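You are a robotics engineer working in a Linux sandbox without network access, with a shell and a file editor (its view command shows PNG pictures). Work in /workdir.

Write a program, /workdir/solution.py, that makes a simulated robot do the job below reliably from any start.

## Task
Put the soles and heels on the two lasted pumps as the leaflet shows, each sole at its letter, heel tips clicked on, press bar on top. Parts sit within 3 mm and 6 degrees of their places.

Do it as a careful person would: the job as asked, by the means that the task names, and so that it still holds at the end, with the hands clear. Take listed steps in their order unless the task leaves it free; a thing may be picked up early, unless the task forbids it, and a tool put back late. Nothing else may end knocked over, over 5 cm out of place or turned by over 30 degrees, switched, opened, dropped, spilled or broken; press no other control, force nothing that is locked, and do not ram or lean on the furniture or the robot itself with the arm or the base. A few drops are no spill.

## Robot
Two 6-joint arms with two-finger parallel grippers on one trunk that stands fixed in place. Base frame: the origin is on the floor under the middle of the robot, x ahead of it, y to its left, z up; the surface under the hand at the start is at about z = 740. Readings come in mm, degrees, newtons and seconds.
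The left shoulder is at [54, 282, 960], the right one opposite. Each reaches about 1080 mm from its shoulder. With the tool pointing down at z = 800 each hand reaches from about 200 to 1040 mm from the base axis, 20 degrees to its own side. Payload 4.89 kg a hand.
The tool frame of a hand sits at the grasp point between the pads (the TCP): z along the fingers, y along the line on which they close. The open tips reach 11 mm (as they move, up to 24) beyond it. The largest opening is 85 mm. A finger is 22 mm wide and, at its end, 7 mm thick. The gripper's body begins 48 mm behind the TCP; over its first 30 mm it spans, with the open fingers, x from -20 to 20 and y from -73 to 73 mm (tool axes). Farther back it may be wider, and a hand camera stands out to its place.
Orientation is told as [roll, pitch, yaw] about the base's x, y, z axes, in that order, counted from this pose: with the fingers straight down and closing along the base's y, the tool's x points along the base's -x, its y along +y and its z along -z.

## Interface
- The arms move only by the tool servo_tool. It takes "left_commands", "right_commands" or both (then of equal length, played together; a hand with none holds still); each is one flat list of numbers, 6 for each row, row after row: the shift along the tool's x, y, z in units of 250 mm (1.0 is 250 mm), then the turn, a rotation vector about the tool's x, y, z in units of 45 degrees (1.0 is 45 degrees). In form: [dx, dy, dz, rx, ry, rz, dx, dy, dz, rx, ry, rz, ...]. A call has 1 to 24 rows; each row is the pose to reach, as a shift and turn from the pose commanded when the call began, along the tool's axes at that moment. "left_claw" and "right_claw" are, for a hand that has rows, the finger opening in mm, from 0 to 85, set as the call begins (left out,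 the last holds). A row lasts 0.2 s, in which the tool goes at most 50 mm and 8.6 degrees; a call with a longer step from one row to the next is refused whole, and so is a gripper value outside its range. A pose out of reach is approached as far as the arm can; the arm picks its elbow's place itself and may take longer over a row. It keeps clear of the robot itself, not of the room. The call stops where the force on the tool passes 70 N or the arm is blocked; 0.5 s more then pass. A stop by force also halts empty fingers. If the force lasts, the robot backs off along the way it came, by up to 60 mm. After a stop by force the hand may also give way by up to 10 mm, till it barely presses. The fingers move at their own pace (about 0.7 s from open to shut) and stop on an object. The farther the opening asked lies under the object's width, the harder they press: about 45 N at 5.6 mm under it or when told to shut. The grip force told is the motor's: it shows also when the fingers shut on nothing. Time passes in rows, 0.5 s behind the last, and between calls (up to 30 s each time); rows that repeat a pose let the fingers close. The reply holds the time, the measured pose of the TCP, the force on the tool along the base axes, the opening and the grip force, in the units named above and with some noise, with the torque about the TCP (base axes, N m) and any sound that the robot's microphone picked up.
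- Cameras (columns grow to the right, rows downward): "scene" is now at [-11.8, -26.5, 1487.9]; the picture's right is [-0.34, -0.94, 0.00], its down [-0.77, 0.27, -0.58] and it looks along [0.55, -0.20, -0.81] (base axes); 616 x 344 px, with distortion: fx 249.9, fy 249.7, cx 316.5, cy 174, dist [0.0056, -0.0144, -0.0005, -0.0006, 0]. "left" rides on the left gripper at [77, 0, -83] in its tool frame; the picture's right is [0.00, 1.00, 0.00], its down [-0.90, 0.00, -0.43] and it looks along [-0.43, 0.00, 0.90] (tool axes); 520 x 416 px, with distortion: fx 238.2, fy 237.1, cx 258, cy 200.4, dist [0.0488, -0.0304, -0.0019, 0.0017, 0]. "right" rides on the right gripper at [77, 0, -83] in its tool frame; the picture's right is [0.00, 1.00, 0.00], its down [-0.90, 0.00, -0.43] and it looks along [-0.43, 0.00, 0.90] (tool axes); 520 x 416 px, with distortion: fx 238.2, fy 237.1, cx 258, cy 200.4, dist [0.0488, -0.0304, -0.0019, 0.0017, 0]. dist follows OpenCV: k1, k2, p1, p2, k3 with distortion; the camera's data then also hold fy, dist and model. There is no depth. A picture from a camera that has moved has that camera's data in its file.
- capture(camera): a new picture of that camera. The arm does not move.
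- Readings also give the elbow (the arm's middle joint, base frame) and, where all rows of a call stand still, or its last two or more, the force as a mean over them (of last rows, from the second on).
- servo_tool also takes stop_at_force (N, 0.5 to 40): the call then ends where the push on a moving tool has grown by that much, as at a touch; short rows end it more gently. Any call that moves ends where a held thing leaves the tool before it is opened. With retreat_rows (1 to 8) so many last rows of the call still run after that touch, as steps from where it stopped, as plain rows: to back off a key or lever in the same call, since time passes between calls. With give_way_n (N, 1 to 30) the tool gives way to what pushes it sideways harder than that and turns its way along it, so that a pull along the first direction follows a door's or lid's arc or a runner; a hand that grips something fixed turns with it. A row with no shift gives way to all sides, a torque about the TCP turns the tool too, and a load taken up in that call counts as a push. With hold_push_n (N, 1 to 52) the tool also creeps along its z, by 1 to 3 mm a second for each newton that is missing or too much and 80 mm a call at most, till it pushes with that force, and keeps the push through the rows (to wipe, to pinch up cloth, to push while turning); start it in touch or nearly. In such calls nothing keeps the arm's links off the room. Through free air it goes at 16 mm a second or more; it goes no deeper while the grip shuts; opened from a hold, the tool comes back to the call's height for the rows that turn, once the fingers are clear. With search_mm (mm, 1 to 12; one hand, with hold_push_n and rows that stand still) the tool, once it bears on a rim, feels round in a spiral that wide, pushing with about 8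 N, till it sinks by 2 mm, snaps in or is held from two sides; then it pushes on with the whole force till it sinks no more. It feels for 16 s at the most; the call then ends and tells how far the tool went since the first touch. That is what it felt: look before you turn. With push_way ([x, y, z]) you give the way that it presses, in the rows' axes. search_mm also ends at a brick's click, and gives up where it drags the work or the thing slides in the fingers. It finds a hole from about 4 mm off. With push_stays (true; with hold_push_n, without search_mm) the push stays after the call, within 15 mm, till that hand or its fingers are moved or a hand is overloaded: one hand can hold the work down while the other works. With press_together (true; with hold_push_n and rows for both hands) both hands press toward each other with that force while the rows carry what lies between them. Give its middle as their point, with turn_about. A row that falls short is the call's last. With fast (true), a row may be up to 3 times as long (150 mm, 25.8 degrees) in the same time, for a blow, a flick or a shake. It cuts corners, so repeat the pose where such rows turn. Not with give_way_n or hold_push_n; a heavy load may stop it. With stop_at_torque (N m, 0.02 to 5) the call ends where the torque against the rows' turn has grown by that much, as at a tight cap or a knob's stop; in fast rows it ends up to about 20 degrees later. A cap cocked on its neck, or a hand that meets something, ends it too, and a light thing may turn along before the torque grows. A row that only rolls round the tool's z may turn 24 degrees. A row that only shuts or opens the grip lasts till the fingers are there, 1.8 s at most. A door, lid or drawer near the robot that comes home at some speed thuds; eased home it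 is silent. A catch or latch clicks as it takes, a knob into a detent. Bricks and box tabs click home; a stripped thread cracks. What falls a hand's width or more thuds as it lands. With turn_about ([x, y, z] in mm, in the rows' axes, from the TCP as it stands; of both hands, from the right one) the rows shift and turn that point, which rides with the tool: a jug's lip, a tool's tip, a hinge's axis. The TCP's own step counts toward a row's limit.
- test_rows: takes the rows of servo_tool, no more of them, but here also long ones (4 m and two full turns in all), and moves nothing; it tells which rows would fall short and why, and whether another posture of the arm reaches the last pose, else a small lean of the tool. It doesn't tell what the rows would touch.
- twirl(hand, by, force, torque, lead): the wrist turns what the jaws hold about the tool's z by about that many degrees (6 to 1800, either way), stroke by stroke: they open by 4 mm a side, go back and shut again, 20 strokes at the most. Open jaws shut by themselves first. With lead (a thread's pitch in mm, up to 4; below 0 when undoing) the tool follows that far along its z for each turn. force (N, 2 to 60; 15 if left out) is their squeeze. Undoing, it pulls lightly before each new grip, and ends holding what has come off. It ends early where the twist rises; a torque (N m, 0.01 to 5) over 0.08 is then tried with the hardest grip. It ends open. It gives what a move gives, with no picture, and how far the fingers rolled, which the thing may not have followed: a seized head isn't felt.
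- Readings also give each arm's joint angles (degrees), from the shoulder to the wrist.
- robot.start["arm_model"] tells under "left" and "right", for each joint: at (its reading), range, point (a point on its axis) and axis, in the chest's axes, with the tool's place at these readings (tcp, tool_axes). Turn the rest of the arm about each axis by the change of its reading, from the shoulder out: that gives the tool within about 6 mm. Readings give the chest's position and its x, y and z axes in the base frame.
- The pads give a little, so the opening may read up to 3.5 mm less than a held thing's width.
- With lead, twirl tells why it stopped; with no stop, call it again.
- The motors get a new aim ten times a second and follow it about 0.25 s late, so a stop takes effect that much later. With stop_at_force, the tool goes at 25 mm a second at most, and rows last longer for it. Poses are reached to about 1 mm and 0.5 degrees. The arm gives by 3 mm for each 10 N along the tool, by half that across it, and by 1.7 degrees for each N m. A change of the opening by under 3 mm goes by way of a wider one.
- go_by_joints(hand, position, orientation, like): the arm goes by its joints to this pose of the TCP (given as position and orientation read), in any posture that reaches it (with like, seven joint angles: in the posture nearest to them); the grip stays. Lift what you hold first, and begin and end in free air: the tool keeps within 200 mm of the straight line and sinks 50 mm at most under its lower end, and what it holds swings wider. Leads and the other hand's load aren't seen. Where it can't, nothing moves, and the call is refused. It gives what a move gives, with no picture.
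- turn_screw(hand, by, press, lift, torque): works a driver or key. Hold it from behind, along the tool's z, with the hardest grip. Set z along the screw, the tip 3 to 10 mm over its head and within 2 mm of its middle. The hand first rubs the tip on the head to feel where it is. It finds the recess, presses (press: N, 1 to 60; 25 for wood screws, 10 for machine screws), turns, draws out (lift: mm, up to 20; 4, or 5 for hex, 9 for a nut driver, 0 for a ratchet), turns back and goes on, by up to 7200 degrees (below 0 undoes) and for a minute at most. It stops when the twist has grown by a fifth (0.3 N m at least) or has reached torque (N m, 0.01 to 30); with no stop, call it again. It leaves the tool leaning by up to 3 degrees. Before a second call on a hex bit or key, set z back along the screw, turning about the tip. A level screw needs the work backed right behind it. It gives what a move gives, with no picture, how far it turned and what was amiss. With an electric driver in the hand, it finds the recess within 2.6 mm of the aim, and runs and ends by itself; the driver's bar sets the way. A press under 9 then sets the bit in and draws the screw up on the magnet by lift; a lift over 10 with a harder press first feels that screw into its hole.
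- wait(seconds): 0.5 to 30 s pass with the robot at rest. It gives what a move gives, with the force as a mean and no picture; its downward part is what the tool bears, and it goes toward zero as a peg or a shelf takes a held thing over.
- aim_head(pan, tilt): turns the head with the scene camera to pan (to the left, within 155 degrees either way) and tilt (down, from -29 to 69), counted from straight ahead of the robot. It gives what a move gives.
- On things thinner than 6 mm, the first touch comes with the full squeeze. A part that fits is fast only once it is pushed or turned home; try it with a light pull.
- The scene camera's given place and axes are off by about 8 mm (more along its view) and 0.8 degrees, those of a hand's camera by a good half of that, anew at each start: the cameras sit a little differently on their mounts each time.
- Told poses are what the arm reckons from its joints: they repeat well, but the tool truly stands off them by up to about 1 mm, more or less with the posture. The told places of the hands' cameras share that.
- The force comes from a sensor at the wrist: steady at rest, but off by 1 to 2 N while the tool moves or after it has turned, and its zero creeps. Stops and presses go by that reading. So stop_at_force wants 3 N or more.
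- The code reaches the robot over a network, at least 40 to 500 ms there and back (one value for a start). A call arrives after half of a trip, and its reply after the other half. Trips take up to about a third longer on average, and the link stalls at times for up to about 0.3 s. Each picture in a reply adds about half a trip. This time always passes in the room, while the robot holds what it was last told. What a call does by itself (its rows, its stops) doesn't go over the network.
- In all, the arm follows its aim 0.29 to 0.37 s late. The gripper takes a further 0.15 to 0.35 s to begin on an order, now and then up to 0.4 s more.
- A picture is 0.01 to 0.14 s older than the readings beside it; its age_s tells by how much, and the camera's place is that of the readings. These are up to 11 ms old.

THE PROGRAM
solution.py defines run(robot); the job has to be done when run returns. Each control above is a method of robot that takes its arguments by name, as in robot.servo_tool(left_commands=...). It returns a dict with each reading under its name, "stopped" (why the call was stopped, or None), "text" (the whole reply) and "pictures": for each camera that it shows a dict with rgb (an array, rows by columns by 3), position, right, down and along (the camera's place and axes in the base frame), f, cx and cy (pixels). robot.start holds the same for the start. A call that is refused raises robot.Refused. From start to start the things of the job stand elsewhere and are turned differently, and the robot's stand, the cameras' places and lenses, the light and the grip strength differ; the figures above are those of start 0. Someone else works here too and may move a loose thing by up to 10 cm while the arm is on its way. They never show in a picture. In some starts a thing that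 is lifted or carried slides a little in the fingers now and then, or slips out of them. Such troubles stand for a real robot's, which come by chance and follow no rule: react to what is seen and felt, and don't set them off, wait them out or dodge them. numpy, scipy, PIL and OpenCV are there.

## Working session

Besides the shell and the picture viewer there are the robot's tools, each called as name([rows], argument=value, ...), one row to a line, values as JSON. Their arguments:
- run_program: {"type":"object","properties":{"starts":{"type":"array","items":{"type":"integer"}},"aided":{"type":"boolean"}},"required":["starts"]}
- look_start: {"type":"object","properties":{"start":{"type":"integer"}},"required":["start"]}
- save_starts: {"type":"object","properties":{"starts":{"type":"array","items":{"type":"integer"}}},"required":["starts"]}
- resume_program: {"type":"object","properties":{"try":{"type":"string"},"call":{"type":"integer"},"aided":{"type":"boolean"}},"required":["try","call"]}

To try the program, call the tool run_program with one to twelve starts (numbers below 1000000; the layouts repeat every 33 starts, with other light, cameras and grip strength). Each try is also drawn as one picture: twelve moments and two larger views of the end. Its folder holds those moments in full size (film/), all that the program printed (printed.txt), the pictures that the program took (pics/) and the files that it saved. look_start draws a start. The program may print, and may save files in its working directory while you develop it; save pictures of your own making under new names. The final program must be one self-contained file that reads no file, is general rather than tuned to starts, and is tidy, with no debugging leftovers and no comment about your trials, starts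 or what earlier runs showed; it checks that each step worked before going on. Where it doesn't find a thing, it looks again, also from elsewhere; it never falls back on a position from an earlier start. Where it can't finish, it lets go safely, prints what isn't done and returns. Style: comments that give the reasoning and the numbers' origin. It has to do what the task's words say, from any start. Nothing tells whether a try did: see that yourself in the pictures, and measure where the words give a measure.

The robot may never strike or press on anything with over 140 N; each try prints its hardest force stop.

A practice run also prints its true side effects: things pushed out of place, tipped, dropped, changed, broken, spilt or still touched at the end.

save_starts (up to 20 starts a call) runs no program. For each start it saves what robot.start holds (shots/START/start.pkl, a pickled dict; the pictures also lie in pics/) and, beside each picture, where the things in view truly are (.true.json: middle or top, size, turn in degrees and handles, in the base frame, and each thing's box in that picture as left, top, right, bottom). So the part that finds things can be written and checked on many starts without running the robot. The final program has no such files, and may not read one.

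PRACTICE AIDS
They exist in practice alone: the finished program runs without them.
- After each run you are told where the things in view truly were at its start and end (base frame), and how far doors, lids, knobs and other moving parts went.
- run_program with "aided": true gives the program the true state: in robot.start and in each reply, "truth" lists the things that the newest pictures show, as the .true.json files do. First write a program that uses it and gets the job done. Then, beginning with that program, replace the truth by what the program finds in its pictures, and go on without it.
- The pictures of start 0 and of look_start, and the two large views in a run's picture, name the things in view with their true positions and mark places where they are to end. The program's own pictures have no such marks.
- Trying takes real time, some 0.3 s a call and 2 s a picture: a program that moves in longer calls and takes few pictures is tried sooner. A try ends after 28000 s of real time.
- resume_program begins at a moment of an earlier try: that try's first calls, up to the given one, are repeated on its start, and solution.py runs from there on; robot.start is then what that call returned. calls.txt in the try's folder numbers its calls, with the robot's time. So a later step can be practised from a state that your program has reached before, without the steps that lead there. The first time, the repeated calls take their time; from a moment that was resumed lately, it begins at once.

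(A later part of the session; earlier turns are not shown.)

```bash
cd /workdir; cat src/j_handle.py src/k_job.py
```

```text
# ------------------------------------------------------------------------------------------------
# Taking, holding and laying down a part
# ------------------------------------------------------------------------------------------------

class Handler(Planner):
    def confirm(self, hand, thing):
        new = self.look_closely(hand, thing)
        self.things.remove(thing)
        if new is None:
            self.phantoms.append(thing)
            self.look_around(thing.centre)
            raise Setback("the %s is not where it was seen" % thing.kind.name)
        self.things.append(new)
        return new

    def neighbour(self, thing, points, reach):
        """The loose part, other than this one, that is nearest to the points, if it is within reach."""
        others = [(other.distance(points).min(), other) for other in self.things
                  if other.kind in STOCK and not other.fitted and other is not thing]
        return min(others + [(reach, None)], key=lambda other: other[0])[1]

    def plan(self, thing, step):
        """A grip that puts the part on or, if there is no good one, a grip to move it to open bench."""
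        grip = step and self.best_grip(thing, step)
        if not grip or grip.cost > 10:
            grip = self.best_grip(thing, limit=grip.cost - 7 if grip else 40) or grip
        for care in np.repeat((1, 0.5, 0), 4):  # in a tight spot, half a step or a millimetre decides
            grip = grip or self.best_grip(thing, None, 40, self.random.uniform(-1, 1, 3) * (10, 4, 5), care)
        return grip

    def hindrance(self, thing):
        """The nearest loose part, if it is only for loose parts that there is no room to grip this one."""
        cleared = copy.copy(self)
        cleared.things = [other for other in self.things if other.kind not in STOCK or other.fitted]
        return cleared.plan(thing, None) and self.neighbour(thing, apply(thing.pose, thing.kind.skin), 90)

    def take(self, thing, step, depth=0):
        """Take the part, or else what is in its way. Gives the grip; it has a goal if it is for the step.

        The hand that will take it looks at it first, since the two arms' errors differ.
        """
        face = apply(thing.pose, thing.kind.face)
        blocker = self.neighbour(thing, np.vstack([face + height * UP for height in (2, 4, 6)]), 0)
        looked = []
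        while not blocker or depth > 1:
            grip = self.plan(thing, step)
            hand = grip.hand if grip else self.nearer_hand(apply(thing.pose, thing.kind.skin), 200)
            if hand not in looked:
                thing = self.confirm(hand, thing)
                looked.append(hand)
            elif grip:
                if sum(np.linalg.norm(old.spot - thing.centre) < 15 for old in self.failed_grips) > 3:
                    self.rake(thing)
                self.pick(thing, grip)
                return grip
            else:
                blocker = self.hindrance(thing)
                if not blocker or depth > 1:
                    self.rake(thing)
                    raise Setback("the fingers can't get at the " + thing.kind.name)
        return self.take(blocker, None, depth + 1)

    def rake(self, thing):
        """Push a part away from a spot where it can't be gripped, if there is a way to, and begin anew."""
        hand, pose, stroke = self.best_stroke(thing)
        if not hand:
            return
        self.use(hand)
        self.move(hand, shift(25 * UP) @ pose, 0)
        if hand.feel(pose, 5, 2):
            pose = shift(UP) @ hand.pose
        hand.feel(shift(stroke) @ pose, 6, 3, stroke)
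        self.things.remove(thing)
        self.things.append(Thing(thing.guise, shift(0.85 * (hand.pose - pose)[:3, 3]) @ thing.pose))
        hand.play([*along(hand.pose, [-0.05 * stroke, 25 * UP])])
        raise Setback("the %s couldn't be gripped where it lay, and has been pushed out" % thing.kind.name)

    def pick(self, thing, grip):
        hand, pose, name = grip.hand, thing.pose @ grip.tool, thing.kind.name
        above = shift(grip.way_in) @ pose
        self.failed_grips.append(grip)  # until it has worked, or turned out not to be at fault
        self.use(hand)
        self.move(hand, above, grip.opening)
        if not any(max(gap(thing.pose, doubted)) < 3 for doubted in self.doubted):
            picture = hand.look()
            seen, share = fit(thing.guise, thing.pose, [picture], spread=(0.5, 0.5, 0.5, 1, 1, 1))
            if share < 0.3 or gap(seen, thing.pose, thing.kind.centre)[0] > 2.5:
                self.doubted.append(thing.pose)  # if a new look finds it there again, this view is just poor
                self.failed_grips.pop()
                raise Setback("the %s seems to have been moved" % name)
        if not hand.feel(shift(grip.way_in / 6) @ pose, 6, 4, -grip.way_in):
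            hand.feel(pose, 6, 1.5, -grip.way_in)
        if gap(hand.pose, pose)[0] > 2.5:
            hand.play(hand.line(above))
            raise Setback("the fingers met something over the " + name)
        self.events.clear()
        hand.set_claw(grip.width - 10)
        if not -4.5 < hand.opening - grip.width < 3 or self.lost(grip):
            hand.set_claw(grip.opening)
            hand.play(hand.line(above))
            raise Setback("the fingers did not close on the %s as they should" % name)
        self.things.remove(thing)
        hand.grip, grip.taken = grip, inverse(thing.pose) @ hand.pose
        hand.play([*along(hand.pose, grip.way_out[:1], 4), *along(hand.pose, grip.way_out, 15)[1:]])
        if self.lost(grip):
            raise Setback("the %s slipped out" % name)
        self.failed_grips.pop()

    def lost(self, grip):
        return grip.hand.opening < max(grip.width - 6, 0.3 * grip.width) or self.noticed("left the tool")

    def sight(self, grip):
        """See how the part sits in the fingers. Says whether it has slid by more than a trifle.

        One picture hardly tells the distance, so the fit is held to the pose in which the part was
        taken, but loosely in height, the way that its weight pulls it.
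        """
        if self.lost(grip):
            raise Setback("the %s slipped out" % grip.kind.name)
        picture, tips = grip.hand.look(), apply(grip.taken, UP * finger_reach(grip.width))
        turns = [sign * turned for turned in (10 * grip.taken[:3, 1], 4 * UP) for sign in (1, -1)]
        starts = [np.r_[0, 0, -sunk, 0, 0, 0] for sunk in (0, 5, 10)] + [np.r_[0, 0, 0, turned] for turned in turns]
        pose, share = max((fit(grip.kind, picture.tool @ inverse(grip.taken), [picture], (8, 6, 4, 3, 2, 1.5),
                               (0.5, 0.5, 3, 3, 3, 2), pivot=tips, start=start) for start in starts),
                          key=lambda trial: trial[1])
        if share < 0.5:
            raise Setback("the %s is not to be made out in the fingers" % grip.kind.name)
        before, grip.tool = grip.tool, inverse(pose) @ picture.tool
        distance, degrees = gap(inverse(before), inverse(grip.tool))
        return distance > 2 or degrees > 4

    @staticmethod
    def let_go(grip):
        hand = grip.hand
        hand.set_claw(max(grip.width, hand.opening) + 8)
        hand.grip = None
        hand.play([shift(height * UP) @ hand.pose for height in (2, 6, 14, 30, 45)])

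    def lay_down(self, grip):
        grip.goal, thing = self.free_spot(grip)
        self.move(grip.hand, grip.over(30))
        if not grip.hand.feel(grip.over(6), 5, 4):
            grip.hand.feel(grip.over(0), 5)
        self.let_go(grip)
        self.things.append(thing)

    def free_hands(self):
        """Lay down what a hand still holds, and look for what it has lost."""
        for hand in self.hands:
            if hand.grip and not self.lost(hand.grip):
                self.lay_down(hand.grip)
            if hand.grip:
                point, hand.grip = apply(hand.pose @ inverse(hand.grip.tool), hand.grip.kind.centre), None
                hand.set_claw(hand.claw)  # the loss may still be about to stop a call
                hand.rise(30, 10)
                self.look_around(point)


# ------------------------------------------------------------------------------------------------
# The job
# ------------------------------------------------------------------------------------------------

class Cobbler(Handler):
    def clicked(self):
        """Whether the last that was heard of a tip is the snap as it latches, not the pop as it comes loose."""
        heard = " ".join(self.events)
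        return max(heard.rfind("snap"), heard.rfind("click")) > heard.rfind("pop")

    def line_up(self, grip, step, height):
        """Hold the part over its place, as it now sits in the fingers."""
        for _ in range(3):
            grip.hand.play(grip.hand.line(grip.over(height), 20) + [grip.over(height)])
            if not self.sight(grip):
                return
            if self.check_place(grip, step) > 15:
                raise Setback("the %s has slid too far in the fingers" % grip.kind.name)

    def lower(self, grip, step):
        """Bring the part down over its pins or into its pocket. Says whether it got there."""
        hand = grip.hand

        def sink(height, force, stride, guided=True):
            goal = shift((height - grip.height()) * UP) @ hand.pose if guided else grip.over(height)
            hand.feel(goal, force, stride)
            nearly = grip.drop + (2.5 if step.kind is TIP else 4.5)
            return grip.height() < max(height + 1.2, nearly) or self.clicked() or self.lost(grip)

        hand.play(hand.line(grip.over(max(step.entry, grip.drop) + 4), 4))
        if not step.pinned:
            return sink(grip.drop - 1, 5, 1, False)
        entered = sink(max(step.entry - 8, -2), 6, 1.2, False)
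        if entered and step.entry > 12 and not self.lost(grip):
            if self.sight(grip):  # a thin part that misses the pins just tips in the fingers
                return False
            entered = sink(grip.drop + 3, 8, 2.5) and sink(grip.drop - 3, 5, 1.2)
        if not entered:
            hand.push(7, search_mm=3)
        return entered or sink(grip.drop - 3, 6, 1.5)

    def thread_on(self, grip, step):
        hand = grip.hand
        self.line_up(grip, step, step.clear)
        for _ in range(3):
            self.line_up(grip, step, max(step.entry, grip.drop) + 10)
            if self.lower(grip, step):
                return
            hand.rise(step.entry + 12 - grip.height(), 5)
        raise Setback("the %s doesn't go on" % step.kind.name)

    def put_on(self, grip, step):
        hand = grip.hand
        self.move(hand, grip.over(step.clear))
        try:
            self.thread_on(grip, step)
        except Setback:
            if not self.lost(grip):  # what slips out here may well have fallen into place
                hand.rise(step.clear - grip.height(), 5)
                raise
        if step.kind is TIP and not self.clicked() and not self.lost(grip):
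            hand.push(14)  # it would slide in the fingers at a little over 20 N
        self.let_go(grip)
        step.goal, step.thing = grip.goal, Thing(step.kind, grip.goal)
        step.thing.fitted = True
        self.things.append(step.thing)

    def reach_down(self, step, site, opening, depth):
        """Bring the fingertips down to a site on the work. Gives their pose there, and whether they touched."""
        hand = self.right
        poses = np.array([step.goal @ site @ shift(UP * finger_reach(opening)) @ DOWN @ turn([0, 0, flip])
                          for flip in (0, 180)])
        room = np.minimum(np.minimum(self.link_room(hand, poses), self.room(poses, body_points(opening))), 10)
        pose = poses[np.argmax(room - 0.001 * np.abs(hand.posture(poses)[1] - hand.posture(hand.pose)[1]))]
        self.use(hand)
        self.move(hand, shift(step.clear * UP) @ pose, opening)
        return pose, hand.feel(shift(7 * UP) @ pose, 6, 4) or hand.feel(shift(-depth * UP) @ pose, 5)

    def touch(self, step, site, opening, force=5):
        """Set the fingertips on a site with this force, and lift them. Gives how high over the site they rested."""
        pose, _ = self.reach_down(step, site, opening, 2)
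        self.right.push(force)
        height = (self.right.pose - pose)[2, 3]
        self.right.rise(step.clear)
        return height

    def gauge(self, step):
        """How much too high a part stands over the rim of its recess.

        Pictures can't tell: the gap round a part is as dark as the part. Touching the rim as well
        as the part takes out the arm's error.
        """
        frame, _, thickness = across(step.kind, 105 if step.kind is SHANK else 0)
        beside = np.array([0, 23 * step.side, 0] if step.kind is SHANK else [40, 0, 0])
        astray = (inverse(step.goal @ frame) @ step.thing.pose @ frame)[:3, 3] @ unit(beside)
        beside = beside + max(astray, 0) * unit(beside)  # or the fingers would meet the part, not the rim
        rim = self.touch(step, frame @ shift(beside + step.recess * UP), 0)
        return self.touch(step, frame @ shift(0, 0, max(thickness, step.recess)), 0) - rim

    def square_up(self, step):
        """Centre a part: at each site, one finger and then the other pushes it as far as its place."""
        kind, hand = step.kind, self.right
        sites = ([across(kind, 105 if kind is SHANK else 140)] if step.pinned
                 else [across(kind, 24), across(kind, -10), lengthwise(kind)])
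        for frame, width, thickness in sites:
            # The fingers come down beside the part, both as it was seen and as it should lie.
            local = apply(inverse(step.goal @ frame) @ step.thing.pose, kind.skin)
            sides = np.r_[local[np.abs(local[:, 0]) < 13, 1], -width / 2, width / 2]
            aside, opening = (sides.min() + sides.max()) / 2, min(np.ptp(sides) + 10, 85)
            height = 0.3 * thickness
            if step.recess:  # it rests on the rim, so they must pass just over that
                height += step.recess + min(self.touch(step, frame @ shift(0, aside, step.recess), opening), 2)
            pose, blocked = self.reach_down(step, frame @ shift(0, aside, height), opening, 0)
            play = (hand.opening - width) / 2
            for offset in () if blocked else (play, -play, 0):
                goal = shift((offset - aside) * (step.goal @ frame)[:3, 1]) @ pose
                hand.feel(goal, 8, way=(goal - hand.pose)[:3, 3])
            hand.rise(step.clear)

    def press(self, step, force):
        """Press a part down, the fingertips on both sides of its pins. Gives how much too high it stays."""
        top = shift(UP * step.kind.slabs[-1].top(np.zeros(1)))
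        return self.touch(step, top, 0 if step.kind in (BAR, TIP) else 14, force)

    def inspect(self, step):
        """Measure the part. Gives how far it is off: in height, in degrees, and sideways at its ends."""
        kind, new = step.kind, self.look_closely(self.right, step.thing)
        self.things.remove(step.thing)
        step.thing = new
        if new is None:
            self.look_around(apply(step.goal, kind.centre))
            raise Setback("the %s is not at its place" % kind.name)
        new.fitted = True
        self.things.append(new)
        off = inverse(step.goal) @ new.pose
        aside = np.linalg.norm((apply(off, kind.skin) - kind.skin)[:, :2], axis=1).max()
        return (apply(off, kind.centre) - kind.centre)[2], gap(off, np.eye(4))[1], aside

    @staticmethod
    def nearly_on(step, thing):
        """Whether pushing and pressing can bring the part home from where it is."""
        aside = np.linalg.norm((thing.centre - apply(step.goal, step.kind.centre))[:2])
        return aside < (7 if step.pinned else 16) and gap(thing.pose, step.goal)[1] < (15 if step.pinned else 35)

    def settle(self, step):
        """See that the part sits right, and help it if it doesn't."""
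        for round_ in range(6 if step.recess else 3):
            height, degrees, aside = self.inspect(step)
            if not self.nearly_on(step, step.thing):
                break
            if step.recess:
                # On the rim, its middle is too high by half the recess or more.
                if (aside < 4.5 or round_ > 1) and -2.2 < self.gauge(step) < 0.7:
                    return
                self.square_up(step)
            elif step.kind in SOLES.values() and aside > 2.5 and round_ < 2:
                self.square_up(step)
            elif step.kind is TIP:  # even after a click: opening fingers draw back, and may pull it loose
                proud = self.press(step, 25 + 10 * round_)
                if self.clicked() or round_ and proud < 2:
                    return
            elif (height < 1.7 and degrees < 3.5 or self.press(step, 12) < 2) and aside < 5:
                return
        step.thing.fitted, step.thing = False, None
        raise Setback("it doesn't sit right, and has to come off again")

    def uncover(self):
        """Move aside an outsole that has room under it for a part, and look there."""
        raised = [sole for kind in SOLES.values() for sole in self.loose(kind) if sole.centre[2] > BENCH + 10]
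        if raised:
            sole = max(raised, key=lambda sole: sole.centre[2])
            self.take(sole, None)
            self.free_hands()
            self.look_around(sole.centre)

    def locate(self, step):
        """The loose part for this step. Of twins, the one that lies more to the shoe's side."""
        on_jig = functools.partial(self.look_around, apply(self.jig_pose, self.jig.centre))
        for search in () if self.loose(step.kind) else (self.survey, on_jig, self.uncover, self.uncover):
            search()
            if any(thing.merit > SURE for thing in self.loose(step.kind)):
                break
        if not self.loose(step.kind):
            raise Setback("no %s is to be seen" % step.kind.name)
        return max(self.loose(step.kind),
                   key=lambda thing: (thing.merit > SURE, self.on_shoes(thing), step.side * thing.centre[1]))

    def fetch(self, step):
        try:
            return self.take(self.locate(step), step)
        except Setback:
            for thing in self.loose(step.kind):  # what won't come off again is given another chance
                if step.goal is not None and self.on_shoes(thing) and self.nearly_on(step, thing):
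                    step.thing, thing.fitted = thing, True
            raise

    def follow_sole(self, step):
        """A pad's pocket is in the outsole, which has some play on the pins."""
        sole = next(thing for thing in self.things if thing.kind is SOLES[step.side])
        lying = inverse(self.jig_pose) @ sole.pose
        pocket = apply(lying, np.r_[POCKET * [1, step.side], RISE + LEATHER])
        step.places = [flat([*pocket[:2], RISE + LEATHER], heading_of(lying))]

    def do(self, step):
        if step.kind is PAD:
            self.follow_sole(step)
        for _ in range(12):
            try:
                self.free_hands()
                if not step.thing:
                    grip = self.fetch(step)
                    if grip.goal is None:  # it was only to be moved
                        continue
                    self.put_on(grip, step)
                self.settle(step)
                return
            except Setback as trouble:
                print("%s: %s" % (step.name, trouble))
        raise Setback("no success with the " + step.name)

    def withdraw(self):
        """Leave the hands empty and clear of the work."""
        for hand in self.hands:
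            with contextlib.suppress(Setback):
                self.free_hands()
            if hand.grip:  # there is no way to a free spot, so set it down where it is
                hand.feel(shift((BENCH - hand.pose[2, 3]) * UP) @ hand.pose, 5, 4)
                self.let_go(hand.grip)
            with contextlib.suppress(Setback):
                self.move(hand, self.rest_pose(hand), 85)


def run(robot):
    cobbler, steps = Cobbler(robot), leaflet()
    try:
        cobbler.find_jig()
        cobbler.survey()
        while steps:
            cobbler.do(steps[0])
            del steps[0]
    except Setback as trouble:  # later parts would cover the fault, so the work ends here
        print("Stopped: %s. Not done: %s." % (trouble, ", ".join(step.name for step in steps)))
    else:
        print("All parts are on.")
    if cobbler.jig_pose is not None:
        cobbler.withdraw()
```

```bash
cd /workdir; cat src/i_grip.py src/g_world.py
```

```text
# ------------------------------------------------------------------------------------------------
# Choosing a grip
# ------------------------------------------------------------------------------------------------

def across(kind, x):
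    """A site where the pads can take the part: its frame (on the underside, closing along y), width and height."""
    body, sides = kind.body, kind.rim[np.abs(kind.rim[:, 0, 0] - x) < 11, 1]
    ahead, aside, _ = np.sign(sides[:, 0].round(2)) @ sides
    frame = flat([x, 0, body.bottom(x)], np.degrees(np.arctan2(aside, ahead)))
    y = apply(inverse(frame), kind.skin[np.abs(kind.skin[:, 0] - x) < 11])[:, 1]
    slope = np.degrees(np.arctan2(body.bottom(x + 5) - body.bottom(x - 5), 10))
    return (frame @ shift(0, (y.min() + y.max()) / 2, 0) @ turn([0, -slope, 0]), np.ptp(y),
            float(body.top(x) - body.bottom(x)))


def lengthwise(kind):
    return flat([kind.centre[0], 0, 0], 90), kind.body.high[0] - kind.body.low[0], kind.body.high[2]


def askew(kind, heading):
    """Between the two outermost points at any heading. The part may turn in such a grip."""
    skin = apply(turn([0, 0, -heading]), kind.skin)
    x, y, _ = (skin[skin[:, 1].argmin()] + skin[skin[:, 1].argmax()]) / 2
    return turn([0, 0, heading]) @ shift(x, y, 0), np.ptp(skin[:, 1]), kind.body.high[2]


def by_faces(sites):
    """The same sites for a part that lies on its side."""
    return [((frame @ shift(0, 0, height / 2) @ turn([roll, 0, 0]) @ shift(0, 0, -width / 2), height, width),
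             penalty + 1) for (frame, width, height), penalty in sites for roll in (90, -90)]


def grip_sites(kind, only_to_move, ahead):
    """The sites worth trying, each with a penalty. On long parts they lie `ahead` of the usual ones."""
    if kind is SHANK:  # best near its holes, where an error in heading matters least
        sites = [(across(kind, x + ahead), 0 if only_to_move else 0.05 * abs(x - 10))
                 for x in (-8, 10, 28, 50, 75, 100)]
        return sites + by_faces(sites) * only_to_move
    if kind in SOLES.values():  # where its sides are parallel
        return [(across(kind, x + ahead), penalty) for x, penalty in ((5, 3), (50, 0), (66, 1), (140, 4))]
    if kind is BAR:  # it is heavy, and would tip in the fingers
        sites = [(across(kind, x + ahead), abs(x) / 12) for x in (0, -34, 34, -60, 60)]
        return sites + by_faces(sites[1:]) * only_to_move
    others = [(askew(kind, heading), 7) for heading in (-68, -45, -22, 22, 45, 68)] * only_to_move
    if kind in (CORK, PAD):
        return [(lengthwise(kind), 0), (across(kind, -10), 4)] + others
    return [(across(kind, 8), 0), (lengthwise(kind), 2.5)] + others


class Grip:
    """The tool's pose in the part's frame, and what the planner has worked out for it."""

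    def __init__(self, thing, tool, width, bite, cost):
        self.kind, self.guise, self.spot = thing.kind, thing.guise, thing.centre
        self.tool, self.width, self.bite, self.cost = tool, width, bite, cost
        self.hand = self.opening = self.way_in = self.way_out = self.goal = self.drop = self.taken = None

    def over(self, height):
        """The tool's pose that holds the part so high over its goal."""
        return shift(height * UP) @ self.goal @ self.tool

    def height(self):
        return (self.hand.pose @ inverse(self.tool))[2, 3] - self.goal[2, 3]

    def releases(self):
        """Ways to let go of the part over the bench, the best first: cost, pose, and the guise it ends in.

        A part that has fallen over is stood on an edge, leaning so that it tips right side up. The
        tip would balance at 80 degrees, the block at 74, the bar, sideways, at 58. Failing that, the
        part is laid down as it was.
        """
        kind, fingers, body = self.kind, finger_points(self.width + 10), body_points(self.width + 10)
        lying, tilts = kind.rests[0], (12, 24, 36, 48, 58, 66) + (72,) * (kind is TIP)
        ways = [(tilt / 12, lying @ turn(sign * tilt * axis), kind) for tilt in tilts for axis in np.eye(3)[:2]
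                for sign in (1, -1) if tilt < 40 or axis[1] or kind.radius < 40]
        for cost, pose, guise in [(0, lying, kind), *ways, (15, self.guise.rests[0], self.guise)]:
            pose = standing(kind, pose)
            tool, skin = pose @ self.tool, apply(pose, kind.skin)
            fall = max(0, 0.3 - apply(tool, fingers)[:, 2].min(), 3 - apply(tool, body)[:, 2].min())
            length, to_palm = (np.linalg.norm(points - skin[skin[:, 2].argmin()], axis=1)
                               for points in (skin, apply(tool, body[np.abs(body[:, 1]) < 22])))
            caught = guise is kind and (lying @ self.tool)[2, 2] > 0.3 and length.max() + 5 > to_palm.min()
            if fall < 12 and not caught and tool[2, 2] < 0 and apply(tool, -WRIST_TO_TCP * UP)[2] > 110:
                yield cost, shift(fall * UP) @ pose, guise


def standing(kind, pose):
    """The pose, shifted so that the part stands on the origin."""
    return shift(-np.r_[apply(pose, kind.centre)[:2], apply(pose, kind.skin)[:, 2].min()]) @ pose


def possible_grips(thing, only_to_move, between):
    """The tool may lean about the line on which it closes; for a mere move also a little across it.

    `between` is added to all the sites, rolls and pitches.
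    """
    grips, enough = [], 5.5 if thing.kind is SHANK else 4.4  # a thin part pops out of the very tips
    rolls = np.add((0, -6, 6, -13, 13, -24, 24, -34, 34) if only_to_move else (0,), between[1])
    for (frame, width, height), penalty in grip_sites(thing.kind, only_to_move, between[0]):
        upright = (thing.pose @ frame)[2, 2]
        if abs(upright) < 0.3:  # one finger would have to get under the part
            continue
        if upright < 0 and only_to_move:
            frame = frame @ turn([180, 0, 0], np.array([0, 0, height / 2]))
        for roll, pitch in itertools.product(rolls, np.arange(-70, 71, 10) + between[2]):
            lean = turn([roll, 0, 0]) @ turn([0, pitch, 0])
            slant = angle((thing.pose @ frame @ lean)[:3, 2], UP)
            if slant > 68:
                continue
            corner = 11 * np.clip(pitch / 25, -1, 1)  # a leaning pad grips with its lower corner
            rise = (11 - abs(corner)) * abs(np.sin(np.radians(pitch))) - width / 2 * abs(np.tan(np.radians(roll)))
            for bite, flip in itertools.product({2.4, 3.3, 4.4, 5.5, 7, max(height - 1.5, 3.3)}, (0, 180)):
                tool = (frame @ shift(0, 0, height - bite + rise) @ lean @ shift(-corner, 0, finger_reach(width))
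                        @ DOWN @ turn([0, 0, flip]))
                shallow = 2 * max(enough - bite, 0) + 0.25 * max(height - 1.5 - bite, 0) + 0.1 * max(bite - height, 0)
                cost = penalty + shallow + 0.06 * abs(pitch) + 0.2 * abs(roll) + 0.02 * slant
                grips.append(Grip(thing, tool, width, bite, cost))
    return sorted(grips, key=lambda grip: grip.cost)


def along(pose, offsets, spacing=10):
    """The pose carried through these offsets, in small steps."""
    corners = np.vstack([np.zeros(3), offsets])
    return np.array([shift(point) @ pose for a, b in zip(corners, corners[1:])
                     for point in np.linspace(a, b, int(np.linalg.norm(b - a) / spacing) + 2)[1:]])


class Planner(Lookout):
    def ways_out(self, thing):
        """Ways to lift the part, with costs: straight up, or first aside from under a shoe or a ledge."""
        skin = thinned(thing.kind.skin, 80)
        near_jig = self.jig.distance(apply(inverse(self.jig_pose) @ thing.pose, skin)).min() < 70
        top = UP * (max(BENCH + SEAT + RISE - thing.low[2], 50) if near_jig else 50)
        ways = []
        for reach in (0, 20, 45, 80, 120):
            for aside, rise in itertools.product(circle(0, 0, reach, 16 if reach else 1), (8, 18, 45)):
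                way = [rise * UP, np.r_[aside, rise], np.r_[aside, 0] + top]
                room = self.room(along(thing.pose, way), skin, thing)
                # It may brush along what it leans on at first.
                ways.append((reach / 30 + 1.5 * max(-room[:2].min(), 0) + 1.5 * max(3 - room[2:].min(), 0), way))
        return [way for way in sorted(ways, key=lambda way: way[0]) if way[0] < 14]

    def check_pick(self, grip, thing, ways_out, care):
        """Fill in the opening and the ways in and out. Gives the cost of their tightness."""
        def body_room(poses, opening):
            return min(self.room(poses, body_points(opening)).min(), self.arm_room(grip.hand, poses).min() + 3)

        pose, choices = thing.pose @ grip.tool, []
        for play, way in itertools.product((8, 5, 3), (45 * UP, -45 * pose[:3, 2])):
            opening = min(grip.width + 2 * play, 85)
            poses = np.vstack([pose[None], along(pose, [3 * UP, way])])
            fingers = self.room(poses, finger_points(opening), thing)
            if fingers[0] > 0.3 * care and fingers[1:].min() > care and (body := body_room(poses, opening)) > 3 * care:
                cost = 1.5 * max(3 - fingers[1:].min(), 0) + 0.3 * max(9 - body, 0) + 12 / play - 1.5
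                choices.append((cost, opening, way))
                if cost < 0.9:
                    break
        if choices:
            cost, grip.opening, grip.way_in = min(choices, key=lambda choice: choice[0])
            gripper = np.vstack([finger_points(grip.width)[::2], body_points(grip.width)])
            ends = np.array([shift(way[-1]) @ pose for _, way in ways_out])
            roomy = (self.arm_room(grip.hand, ends) > 0) & (self.room(ends, body_points(grip.width)) > 5)
            for further, grip.way_out in itertools.islice(itertools.compress(ways_out, roomy), 12):
                poses = along(pose, grip.way_out, 15)
                if self.arm_room(grip.hand, poses).min() > 0 and self.room(poses, gripper, thing).min() > 2 * care:
                    return cost + further
        return np.inf

    def check_place(self, grip, step):
        """Fill in the goal, and how far over it the fingers have to let go. Gives the cost."""
        camera = grip.tool @ MOUNT
        guide = grip.tool[:3, 3] * [1, 0, 0] if step.kind is BAR else np.zeros(3)
        seen = apply(inverse(camera), guide)
        cost = (0.15 * max(angle(camera[:3, 3] - guide, UP) - 45, 0)  # the camera has to see it in the fingers
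                + 10 * max(abs(seen[1] / seen[2] + 0.1) - 0.5, 0))
        heights = np.array([0, 1, 2, 3, 4, 5, 6, 7, 8, 10, 12, 15, 25, 35, step.entry + 25])
        for place in step.places:
            goal = self.jig_pose @ place
            poses = np.array([shift(0, 0, height) @ goal @ grip.tool for height in heights])
            tipped = [poses[0] @ turn(4 * axis) for axis in np.r_[np.eye(3), -np.eye(3)]]  # to make up for a slide
            if self.arm_room(grip.hand, np.array([poses[0], poses[-1], *tipped])).min() < 0:
                continue
            fingers = self.room(poses, np.vstack([finger_points(grip.width), finger_points(grip.width + 8)]))
            grip.drop = heights[np.argmax(fingers > -0.4)]
            body = self.room(poses[heights >= grip.drop], body_points(grip.width + 8)).min()
            if grip.drop <= 10 and fingers[heights >= grip.drop + 3].min() > 1.5 and body > 4:
                grip.goal = goal
                return cost + (0.5 if step.pinned else 1.2) * grip.drop + 0.2 * max(10 - body, 0)
        return np.inf

    def best_grip(self, thing, step=None, limit=30.0, between=(0, 0, 0), care=1.0):
        """The cheapest grip that takes the part to its place or, with no step, just off its spot.

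        `care` scales the margins, which are 1 mm for the fingers and 3 mm for the gripper's body.
        """
        best, grips = None, possible_grips(thing, step is None, between)
        ways_out = self.ways_out(thing)
        if not grips or not ways_out:
            return None
        poses, widths = thing.pose @ np.array([grip.tool for grip in grips]), np.array([grip.width for grip in grips])
        for hand in self.hands:
            roomy = self.arm_room(hand, poses) > 0
            for width in set(widths):
                for points, least in ((body_points(width)[::3], 3), (finger_points(width + 6), 0.3)):
                    some = roomy & (widths == width)
                    roomy[some] = self.room(poses[some], points, thing) > least * care
            for grip in map(copy.copy, itertools.compress(grips, roomy)):
                if grip.cost + ways_out[0][0] >= limit:
                    break
                grip.hand = hand
                grip.cost += 3 * sum(old.kind is grip.kind and old.hand is hand and grip.bite <= old.bite
                                     and max(gap(old.tool, grip.tool)) < 12
                                     for old in self.failed_grips)
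                grip.cost += self.check_place(grip, step) if step else next(grip.releases(), [np.inf])[0]
                if grip.cost + ways_out[0][0] < limit:
                    grip.cost += self.check_pick(grip, thing, ways_out, care)
                    if grip.cost < limit:
                        best, limit = grip, grip.cost - 0.2
        return best

    def best_stroke(self, thing, length=60):
        """A hand and its poses for pushing the part, with shut fingers, to where there is more room over it."""
        skin, fingers = apply(thing.pose, thing.kind.skin), apply_each(VIEWS, finger_points(0))
        lowest = fingers[..., 2].min(1)
        tips = fingers[..., 2] < lowest[:, None] + max(np.ptp(skin[:, 2]), 5)
        middles = np.sum(fingers * tips[..., None], 1) / tips.sum(1)[:, None]
        ways = unit(np.c_[circle(0, 0, 1, 24), np.zeros(24)])
        overhead = thing.centre + length * ways[:, None] + np.outer((100, 130, 160, 270), UP)
        merits = self.distance(overhead, thing, 150).mean(1) + self.random.uniform(0, 8, len(ways))
        for way in ways[np.argsort(-merits)]:
            if self.room(along(shift(2.5 * UP) @ thing.pose, [length * way]), thing.kind.skin, thing).min() < 0.5:
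                continue
            poses = VIEWS.copy()
            ahead = np.where(tips, (fingers - middles[:, None]) @ way, 0).max(1)
            poses[:, :3, 3] = thing.centre - middles + np.outer(((skin - thing.centre) @ way).min() - 6 - ahead, way)
            poses[:, 2, 3] = skin[:, 2].min() + 1.5 - lowest
            for hand in self.hands:
                reached = poses[self.arm_room(hand, poses) > 0]
                for pose in sorted(reached, key=lambda pose: pose[2, 2]):
                    path = along(shift(25 * UP) @ pose, [-25 * UP, length * way - 25 * UP, length * way], 8)
                    if (self.arm_room(hand, path).min() > 0 and self.room(path, body_points(0)).min() > 3
                            and self.room(path, finger_points(0), thing).min() > -1):  # they feel their way
                        return hand, pose, length * way
        return None, None, None

    def free_spot(self, grip):
        """Where to let go of the part on open bench, in the right hand's easy reach, and how it will lie."""
        kind, hand = grip.kind, grip.hand
        spots = np.array([shift(x, y, BENCH) for x in range(320, 600, 20) for y in range(-520, 260, 20)])
        spots = spots[self.arm_room(self.right, spots @ shift(30 * UP) @ DOWN) > 30]
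        spots = spots[np.linalg.norm(spots[:, :2, 3] - self.right.base[:2], axis=1) < 780]
        gripper = np.vstack([finger_points(grip.width + 10), body_points(grip.width + 10)])[::4]
        for _, pose, guise in grip.releases():
            points = apply(pose @ grip.tool, gripper)
            points = np.vstack([points[points[:, 2] < 55], apply(pose, kind.skin), apply(pose, kind.face)])
            choices = []
            for heading in range(0, 360, 20):
                places = spots @ turn([0, 0, heading])
                for height in (0, 50):
                    places = places[self.arm_room(hand, places @ shift(height * UP) @ pose @ grip.tool) > 15]
                if len(places):
                    around = self.open_bench(apply_each(places, points)[..., :2]).min(1)
                    merit = np.minimum(around, 40) - 0.03 * np.linalg.norm((places - hand.pose)[:, :3, 3], axis=1)
                    choices.append((merit.max(), around[merit.argmax()], places[merit.argmax()]))
            _, around, place = max(choices, key=lambda choice: choice[0], default=(0, 0, None))
            if around > 6:
                return place @ pose, Thing(guise, place @ standing(kind, guise.rests[0]))
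        raise Setback("no free spot for the " + kind.name)

    def open_bench(self, points):
        """How far points lie from anything that stands on the bench, as seen from above."""
        corner, taken = np.array([0, -1000]), np.ones((1000, 550), np.uint8)
        for thing in self.things:
            cells = (apply(thing.pose, thing.kind.skin)[:, :2] - corner) / 2
            cv2.fillConvexPoly(taken, cv2.convexHull(np.int32(cells)), 0)
        taken[:, :125] = 0  # the bench's front edge is at x = 195; stay 55 mm behind it
        return 2 * sample(cv2.distanceTransform(taken, cv2.DIST_L2, 5), (points - corner) / 2)


# ------------------------------------------------------------------------------------------------
# The workplace: what stands where, and how the hands get about in it
# ------------------------------------------------------------------------------------------------

class Setback(Exception):
    """A step did not work out; the caller looks again and tries anew."""


class Workplace:
    def __init__(self, robot):
        self.robot = robot
        self.events = []        # sounds and reasons for stops since the fingers last closed on a part
        self.hands = [Hand(robot, name, self.events) for name in ("right", "left")]
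        self.right = self.hands[0]  # the jig stands to its side: only this hand reaches all of it
        self.jig, self.jig_pose = Jig(), None
        self.things = []
        self.phantoms = []      # sightings that a closer look did not bear out
        self.doubted = []       # poses of parts that the last look before gripping did not bear out
        self.failed_grips = []
        self.random = np.random.default_rng(0)

    def other(self, hand):
        return self.hands[hand is self.right]

    def noticed(self, *words):
        return any(word in event for word in words for event in self.events)

    def distance(self, points, without=None, reach=30):
        """Distance of points from everything known; exact up to `reach`."""
        shape, points = points.shape[:-1], points.reshape(-1, 3)
        local = apply(inverse(self.jig_pose), points)
        out = np.minimum(self.jig.room_distance(local), points[:, 2] - BENCH)
        low = np.flatnonzero(local[:, 2] < POST_TOP + 10 + reach)
        if len(low):
            points, local = points[low], local[low]
            near = (np.abs(local[:, 0] - 95) < 125 + reach) & (np.abs(local[:, 1]) < 120 + reach)
            out[low[near]] = np.minimum(out[low[near]], self.jig.distance(local[near]))
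            first, last = points.min(0) - reach, points.max(0) + reach
            for thing in self.things:
                if thing is not without and np.all(thing.low < last) and np.all(thing.high > first):
                    near = thing.encloses(points, reach)
                    if near.any():
                        out[low[near]] = np.minimum(out[low[near]], thing.distance(points[near], reach))
        return out.reshape(shape)

    def link_room(self, hand, poses):
        """How much room the links have, beyond 10 mm for the roughness of their model."""
        balls, _, leeway = hand.posture(poses)
        other = self.other(hand)
        parked = self.rest_pose(other)
        others = np.vstack([other.posture(parked)[0], apply(parked, [0, 0, -60]), other.base])
        apart = np.linalg.norm(balls[..., None, :] - others, axis=-1) - np.r_[other.BALL_RADII + 50, 160, 200]
        trunk = np.hypot(balls[..., 0], balls[..., 1]) - 35
        room = (np.min([self.distance(balls, reach=90), apart.min(-1), trunk], 0) - hand.BALL_RADII - 10).min(-1)
        return np.where(leeway > 0, room, np.minimum(room, leeway))

    def arm_room(self, hand, poses):
        """The same for choosing where to go, which also leaves out what the arm has failed to reach."""
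        room = self.link_room(hand, poses)
        for wrist in hand.shunned:
            room[np.linalg.norm(poses[:, :3, 3] - WRIST_TO_TCP * poses[:, :3, 2] - wrist, axis=1) < 60] = -1
        return room

    def room(self, poses, points, without=None):
        """For each pose of the tool, how much room these points of it have."""
        return self.distance(apply_each(poses, points), without).min(1)

    def clearance(self, hand, poses, openings=()):
        poses = np.reshape(poses, (-1, 4, 4))
        points = [part for opening in (hand.opening, *openings)
                  for part in (finger_points(opening)[::2], body_points(opening))]
        if hand.grip:
            points.append(apply(inverse(hand.grip.tool), hand.grip.kind.skin))
        return np.minimum(self.link_room(hand, poses), self.room(poses, np.vstack(points)))

    def stations(self, hand, pose):
        """Poses by which to leave or near this one: over it, nearer to the robot, or back along the tool."""
        place, pointing = pose[:3, 3], pose[:3, 2]
        roll = np.clip(hand.posture(pose)[1], 1 - ROLL_LIMIT, ROLL_LIMIT - 1)
        middle = np.array([450.0, self.jig_pose[1, 3] / 2 + hand.side * 170, 1080.0])
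        stations = [(np.r_[place[:2], max(place[2], height)] * (1 - pull) + middle * pull, pull) for height, pull in
                    ((0, 0), (880, 0), (970, 0), (880, 0.25), (1020, 0.1), (900, 0.6), (0, 1))]
        stations += [(place - 150 * pointing, 0), (place + [-130, 0, 40], 0)]
        return [hand.with_roll(position, pointing * (1 - pull) - UP * pull, roll) for position, pull in stations]

    def route(self, hand, goal):
        """Rows to the goal that keep 15 mm from everything; less only near an end that has less itself."""
        ends = np.array([hand.pose, goal])
        at_ends, (outward, inward) = self.clearance(hand, ends), (self.stations(hand, end) for end in ends)
        best = -8, None
        for i, j in sorted(itertools.product(range(len(outward)), repeat=2), key=sum):
            stations = [hand.pose, outward[i], inward[j], goal]
            legs = [leg for leg in zip(stations, stations[1:]) if max(gap(*leg)) > 0.01]
            poses = np.array([goal] + [pose for leg in legs for pose in hand.sweep(*leg, step=16)])
            away = np.linalg.norm(poses[:, None, :3, 3] - ends[:, :3, 3], axis=-1)
            wanted, room = np.minimum((at_ends - 2 + 0.1 * away).min(1), 15), self.clearance(hand, poses)
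            if (room - wanted).min() > best[0] and np.all(room > np.minimum(wanted - 3, 1)):
                best = (room - wanted).min(), legs
            if best[0] >= 0:
                break
        if best[1] is None:
            raise Setback("no clear way for the %s hand" % hand.name)
        return [pose for leg in best[1] for pose in hand.sweep(*leg)]

    def move(self, hand, goal, claw=None):
        """Go to the goal. The fingers travel at the narrower of their old and new openings."""
        if claw is not None and claw < hand.claw:
            hand.set_claw(claw)
        stopped = hand.play(self.route(hand, goal) + [goal])
        if not stopped and 3 < max(gap(hand.pose, goal)) < 12:  # a long way magnifies the error of the tool's angles
            stopped = hand.play(hand.line(goal) + [goal])
        if stopped or max(gap(hand.pose, goal)) > 5:
            if not stopped or "left the tool" not in stopped:
                hand.shunned.append(apply(goal, -WRIST_TO_TCP * UP))
            raise Setback("the %s hand did not get there: %s" % (hand.name, stopped or "it fell short"))
        if claw is not None and claw > hand.claw:
            hand.set_claw(claw)

    def rest_pose(self, hand):
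        """Out of the other hand's way and, on the right, with the wrist well off the wall."""
        y = 600 if hand.side > 0 else max(-520, self.jig_pose[1, 3] - 220)
        return shift(380, y, 1120) @ DOWN

    def use(self, hand):
        other = self.other(hand)
        if gap(other.pose, self.rest_pose(other))[0] > 40:
            self.move(other, self.rest_pose(other))

    def viewpoint(self, hand, points, distance, used=(), slant=20, roll=None, margin=15):
        """The best pose of the tool for seeing the points, and what speaks against it.

        The view should be no more than `slant` off the vertical, and 35 degrees from those in `used`:
        across a long thing, since its edges look the same from anywhere along them.
        """
        target = points.mean(0)
        _, sizes, axes = np.linalg.svd(points - target, full_matrices=False)
        crosswise = np.eye(3) - np.outer(axes[0], axes[0]) * (1 - sizes[1] / sizes[0])
        stretch = np.repeat([1.0, 1.25, 1.6, 2.1], len(VIEWS))
        poses = np.tile(VIEWS, (4, 1, 1))
        back = -poses[:, :3, :3] @ GAZE
        eyes = target + back * stretch[:, None] * distance
        poses[:, :3, 3] = eyes - poses[:, :3, :3] @ MOUNT[:3, 3]
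        fit_for_use = self.arm_room(hand, poses) > margin
        poses, back, eyes, stretch = (a[fit_for_use] for a in (poses, back, eyes, stretch))
        points = thinned(points, 10)
        seen = np.einsum("npi,nij->npj", points - eyes[:, None], poses[:, :3, :3] @ MOUNT[:3, :3])
        across, down = np.abs(seen[..., 0]) / seen[..., 2], seen[..., 1] / seen[..., 2]
        shown = (across < 0.95) & (down > -0.75) & (down < np.where(across < 0.25, 0.6, 0.2))  # past the fingers
        rays = points[:, None] + unit(eyes[:, None] - points)[:, :, None] * np.arange(30, 180, 18)[:, None]
        rays = apply(inverse(self.jig_pose), rays)
        shown &= np.minimum(self.jig.distance(rays), self.jig.room_distance(rays)).min(-1) > 0
        cost = (np.maximum(np.degrees(np.arccos(np.clip(back[:, 2], -1, 1))) - slant, 0) + 50 * (stretch - 1)
                + 100 * (1 - shown.mean(1)))
        rolls = hand.posture(poses)[1]
        cost += 0.05 * np.abs(rolls - hand.posture(hand.pose)[1]) if roll is None else 0.5 * np.abs(rolls - roll)
        for picture in used:
            apart = np.degrees(np.linalg.norm((back - unit(picture.pose[:3, 3] - target)) @ crosswise, axis=1))
            cost += 1.5 * np.maximum(35 - apart, 0)
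        for i in np.argsort(cost)[:150]:
            if self.clearance(hand, poses[i], (0, 42, 85))[0] > margin:
                return poses[i], cost[i]
        return None, np.inf

    def view(self, hand, points, distance, **wishes):
        pose = self.viewpoint(hand, points, distance, **wishes)[0]
        if pose is None:
            raise Setback("the %s hand can't get a view" % hand.name)
        self.use(hand)
        self.move(hand, pose, 85)
        return hand.look()
```

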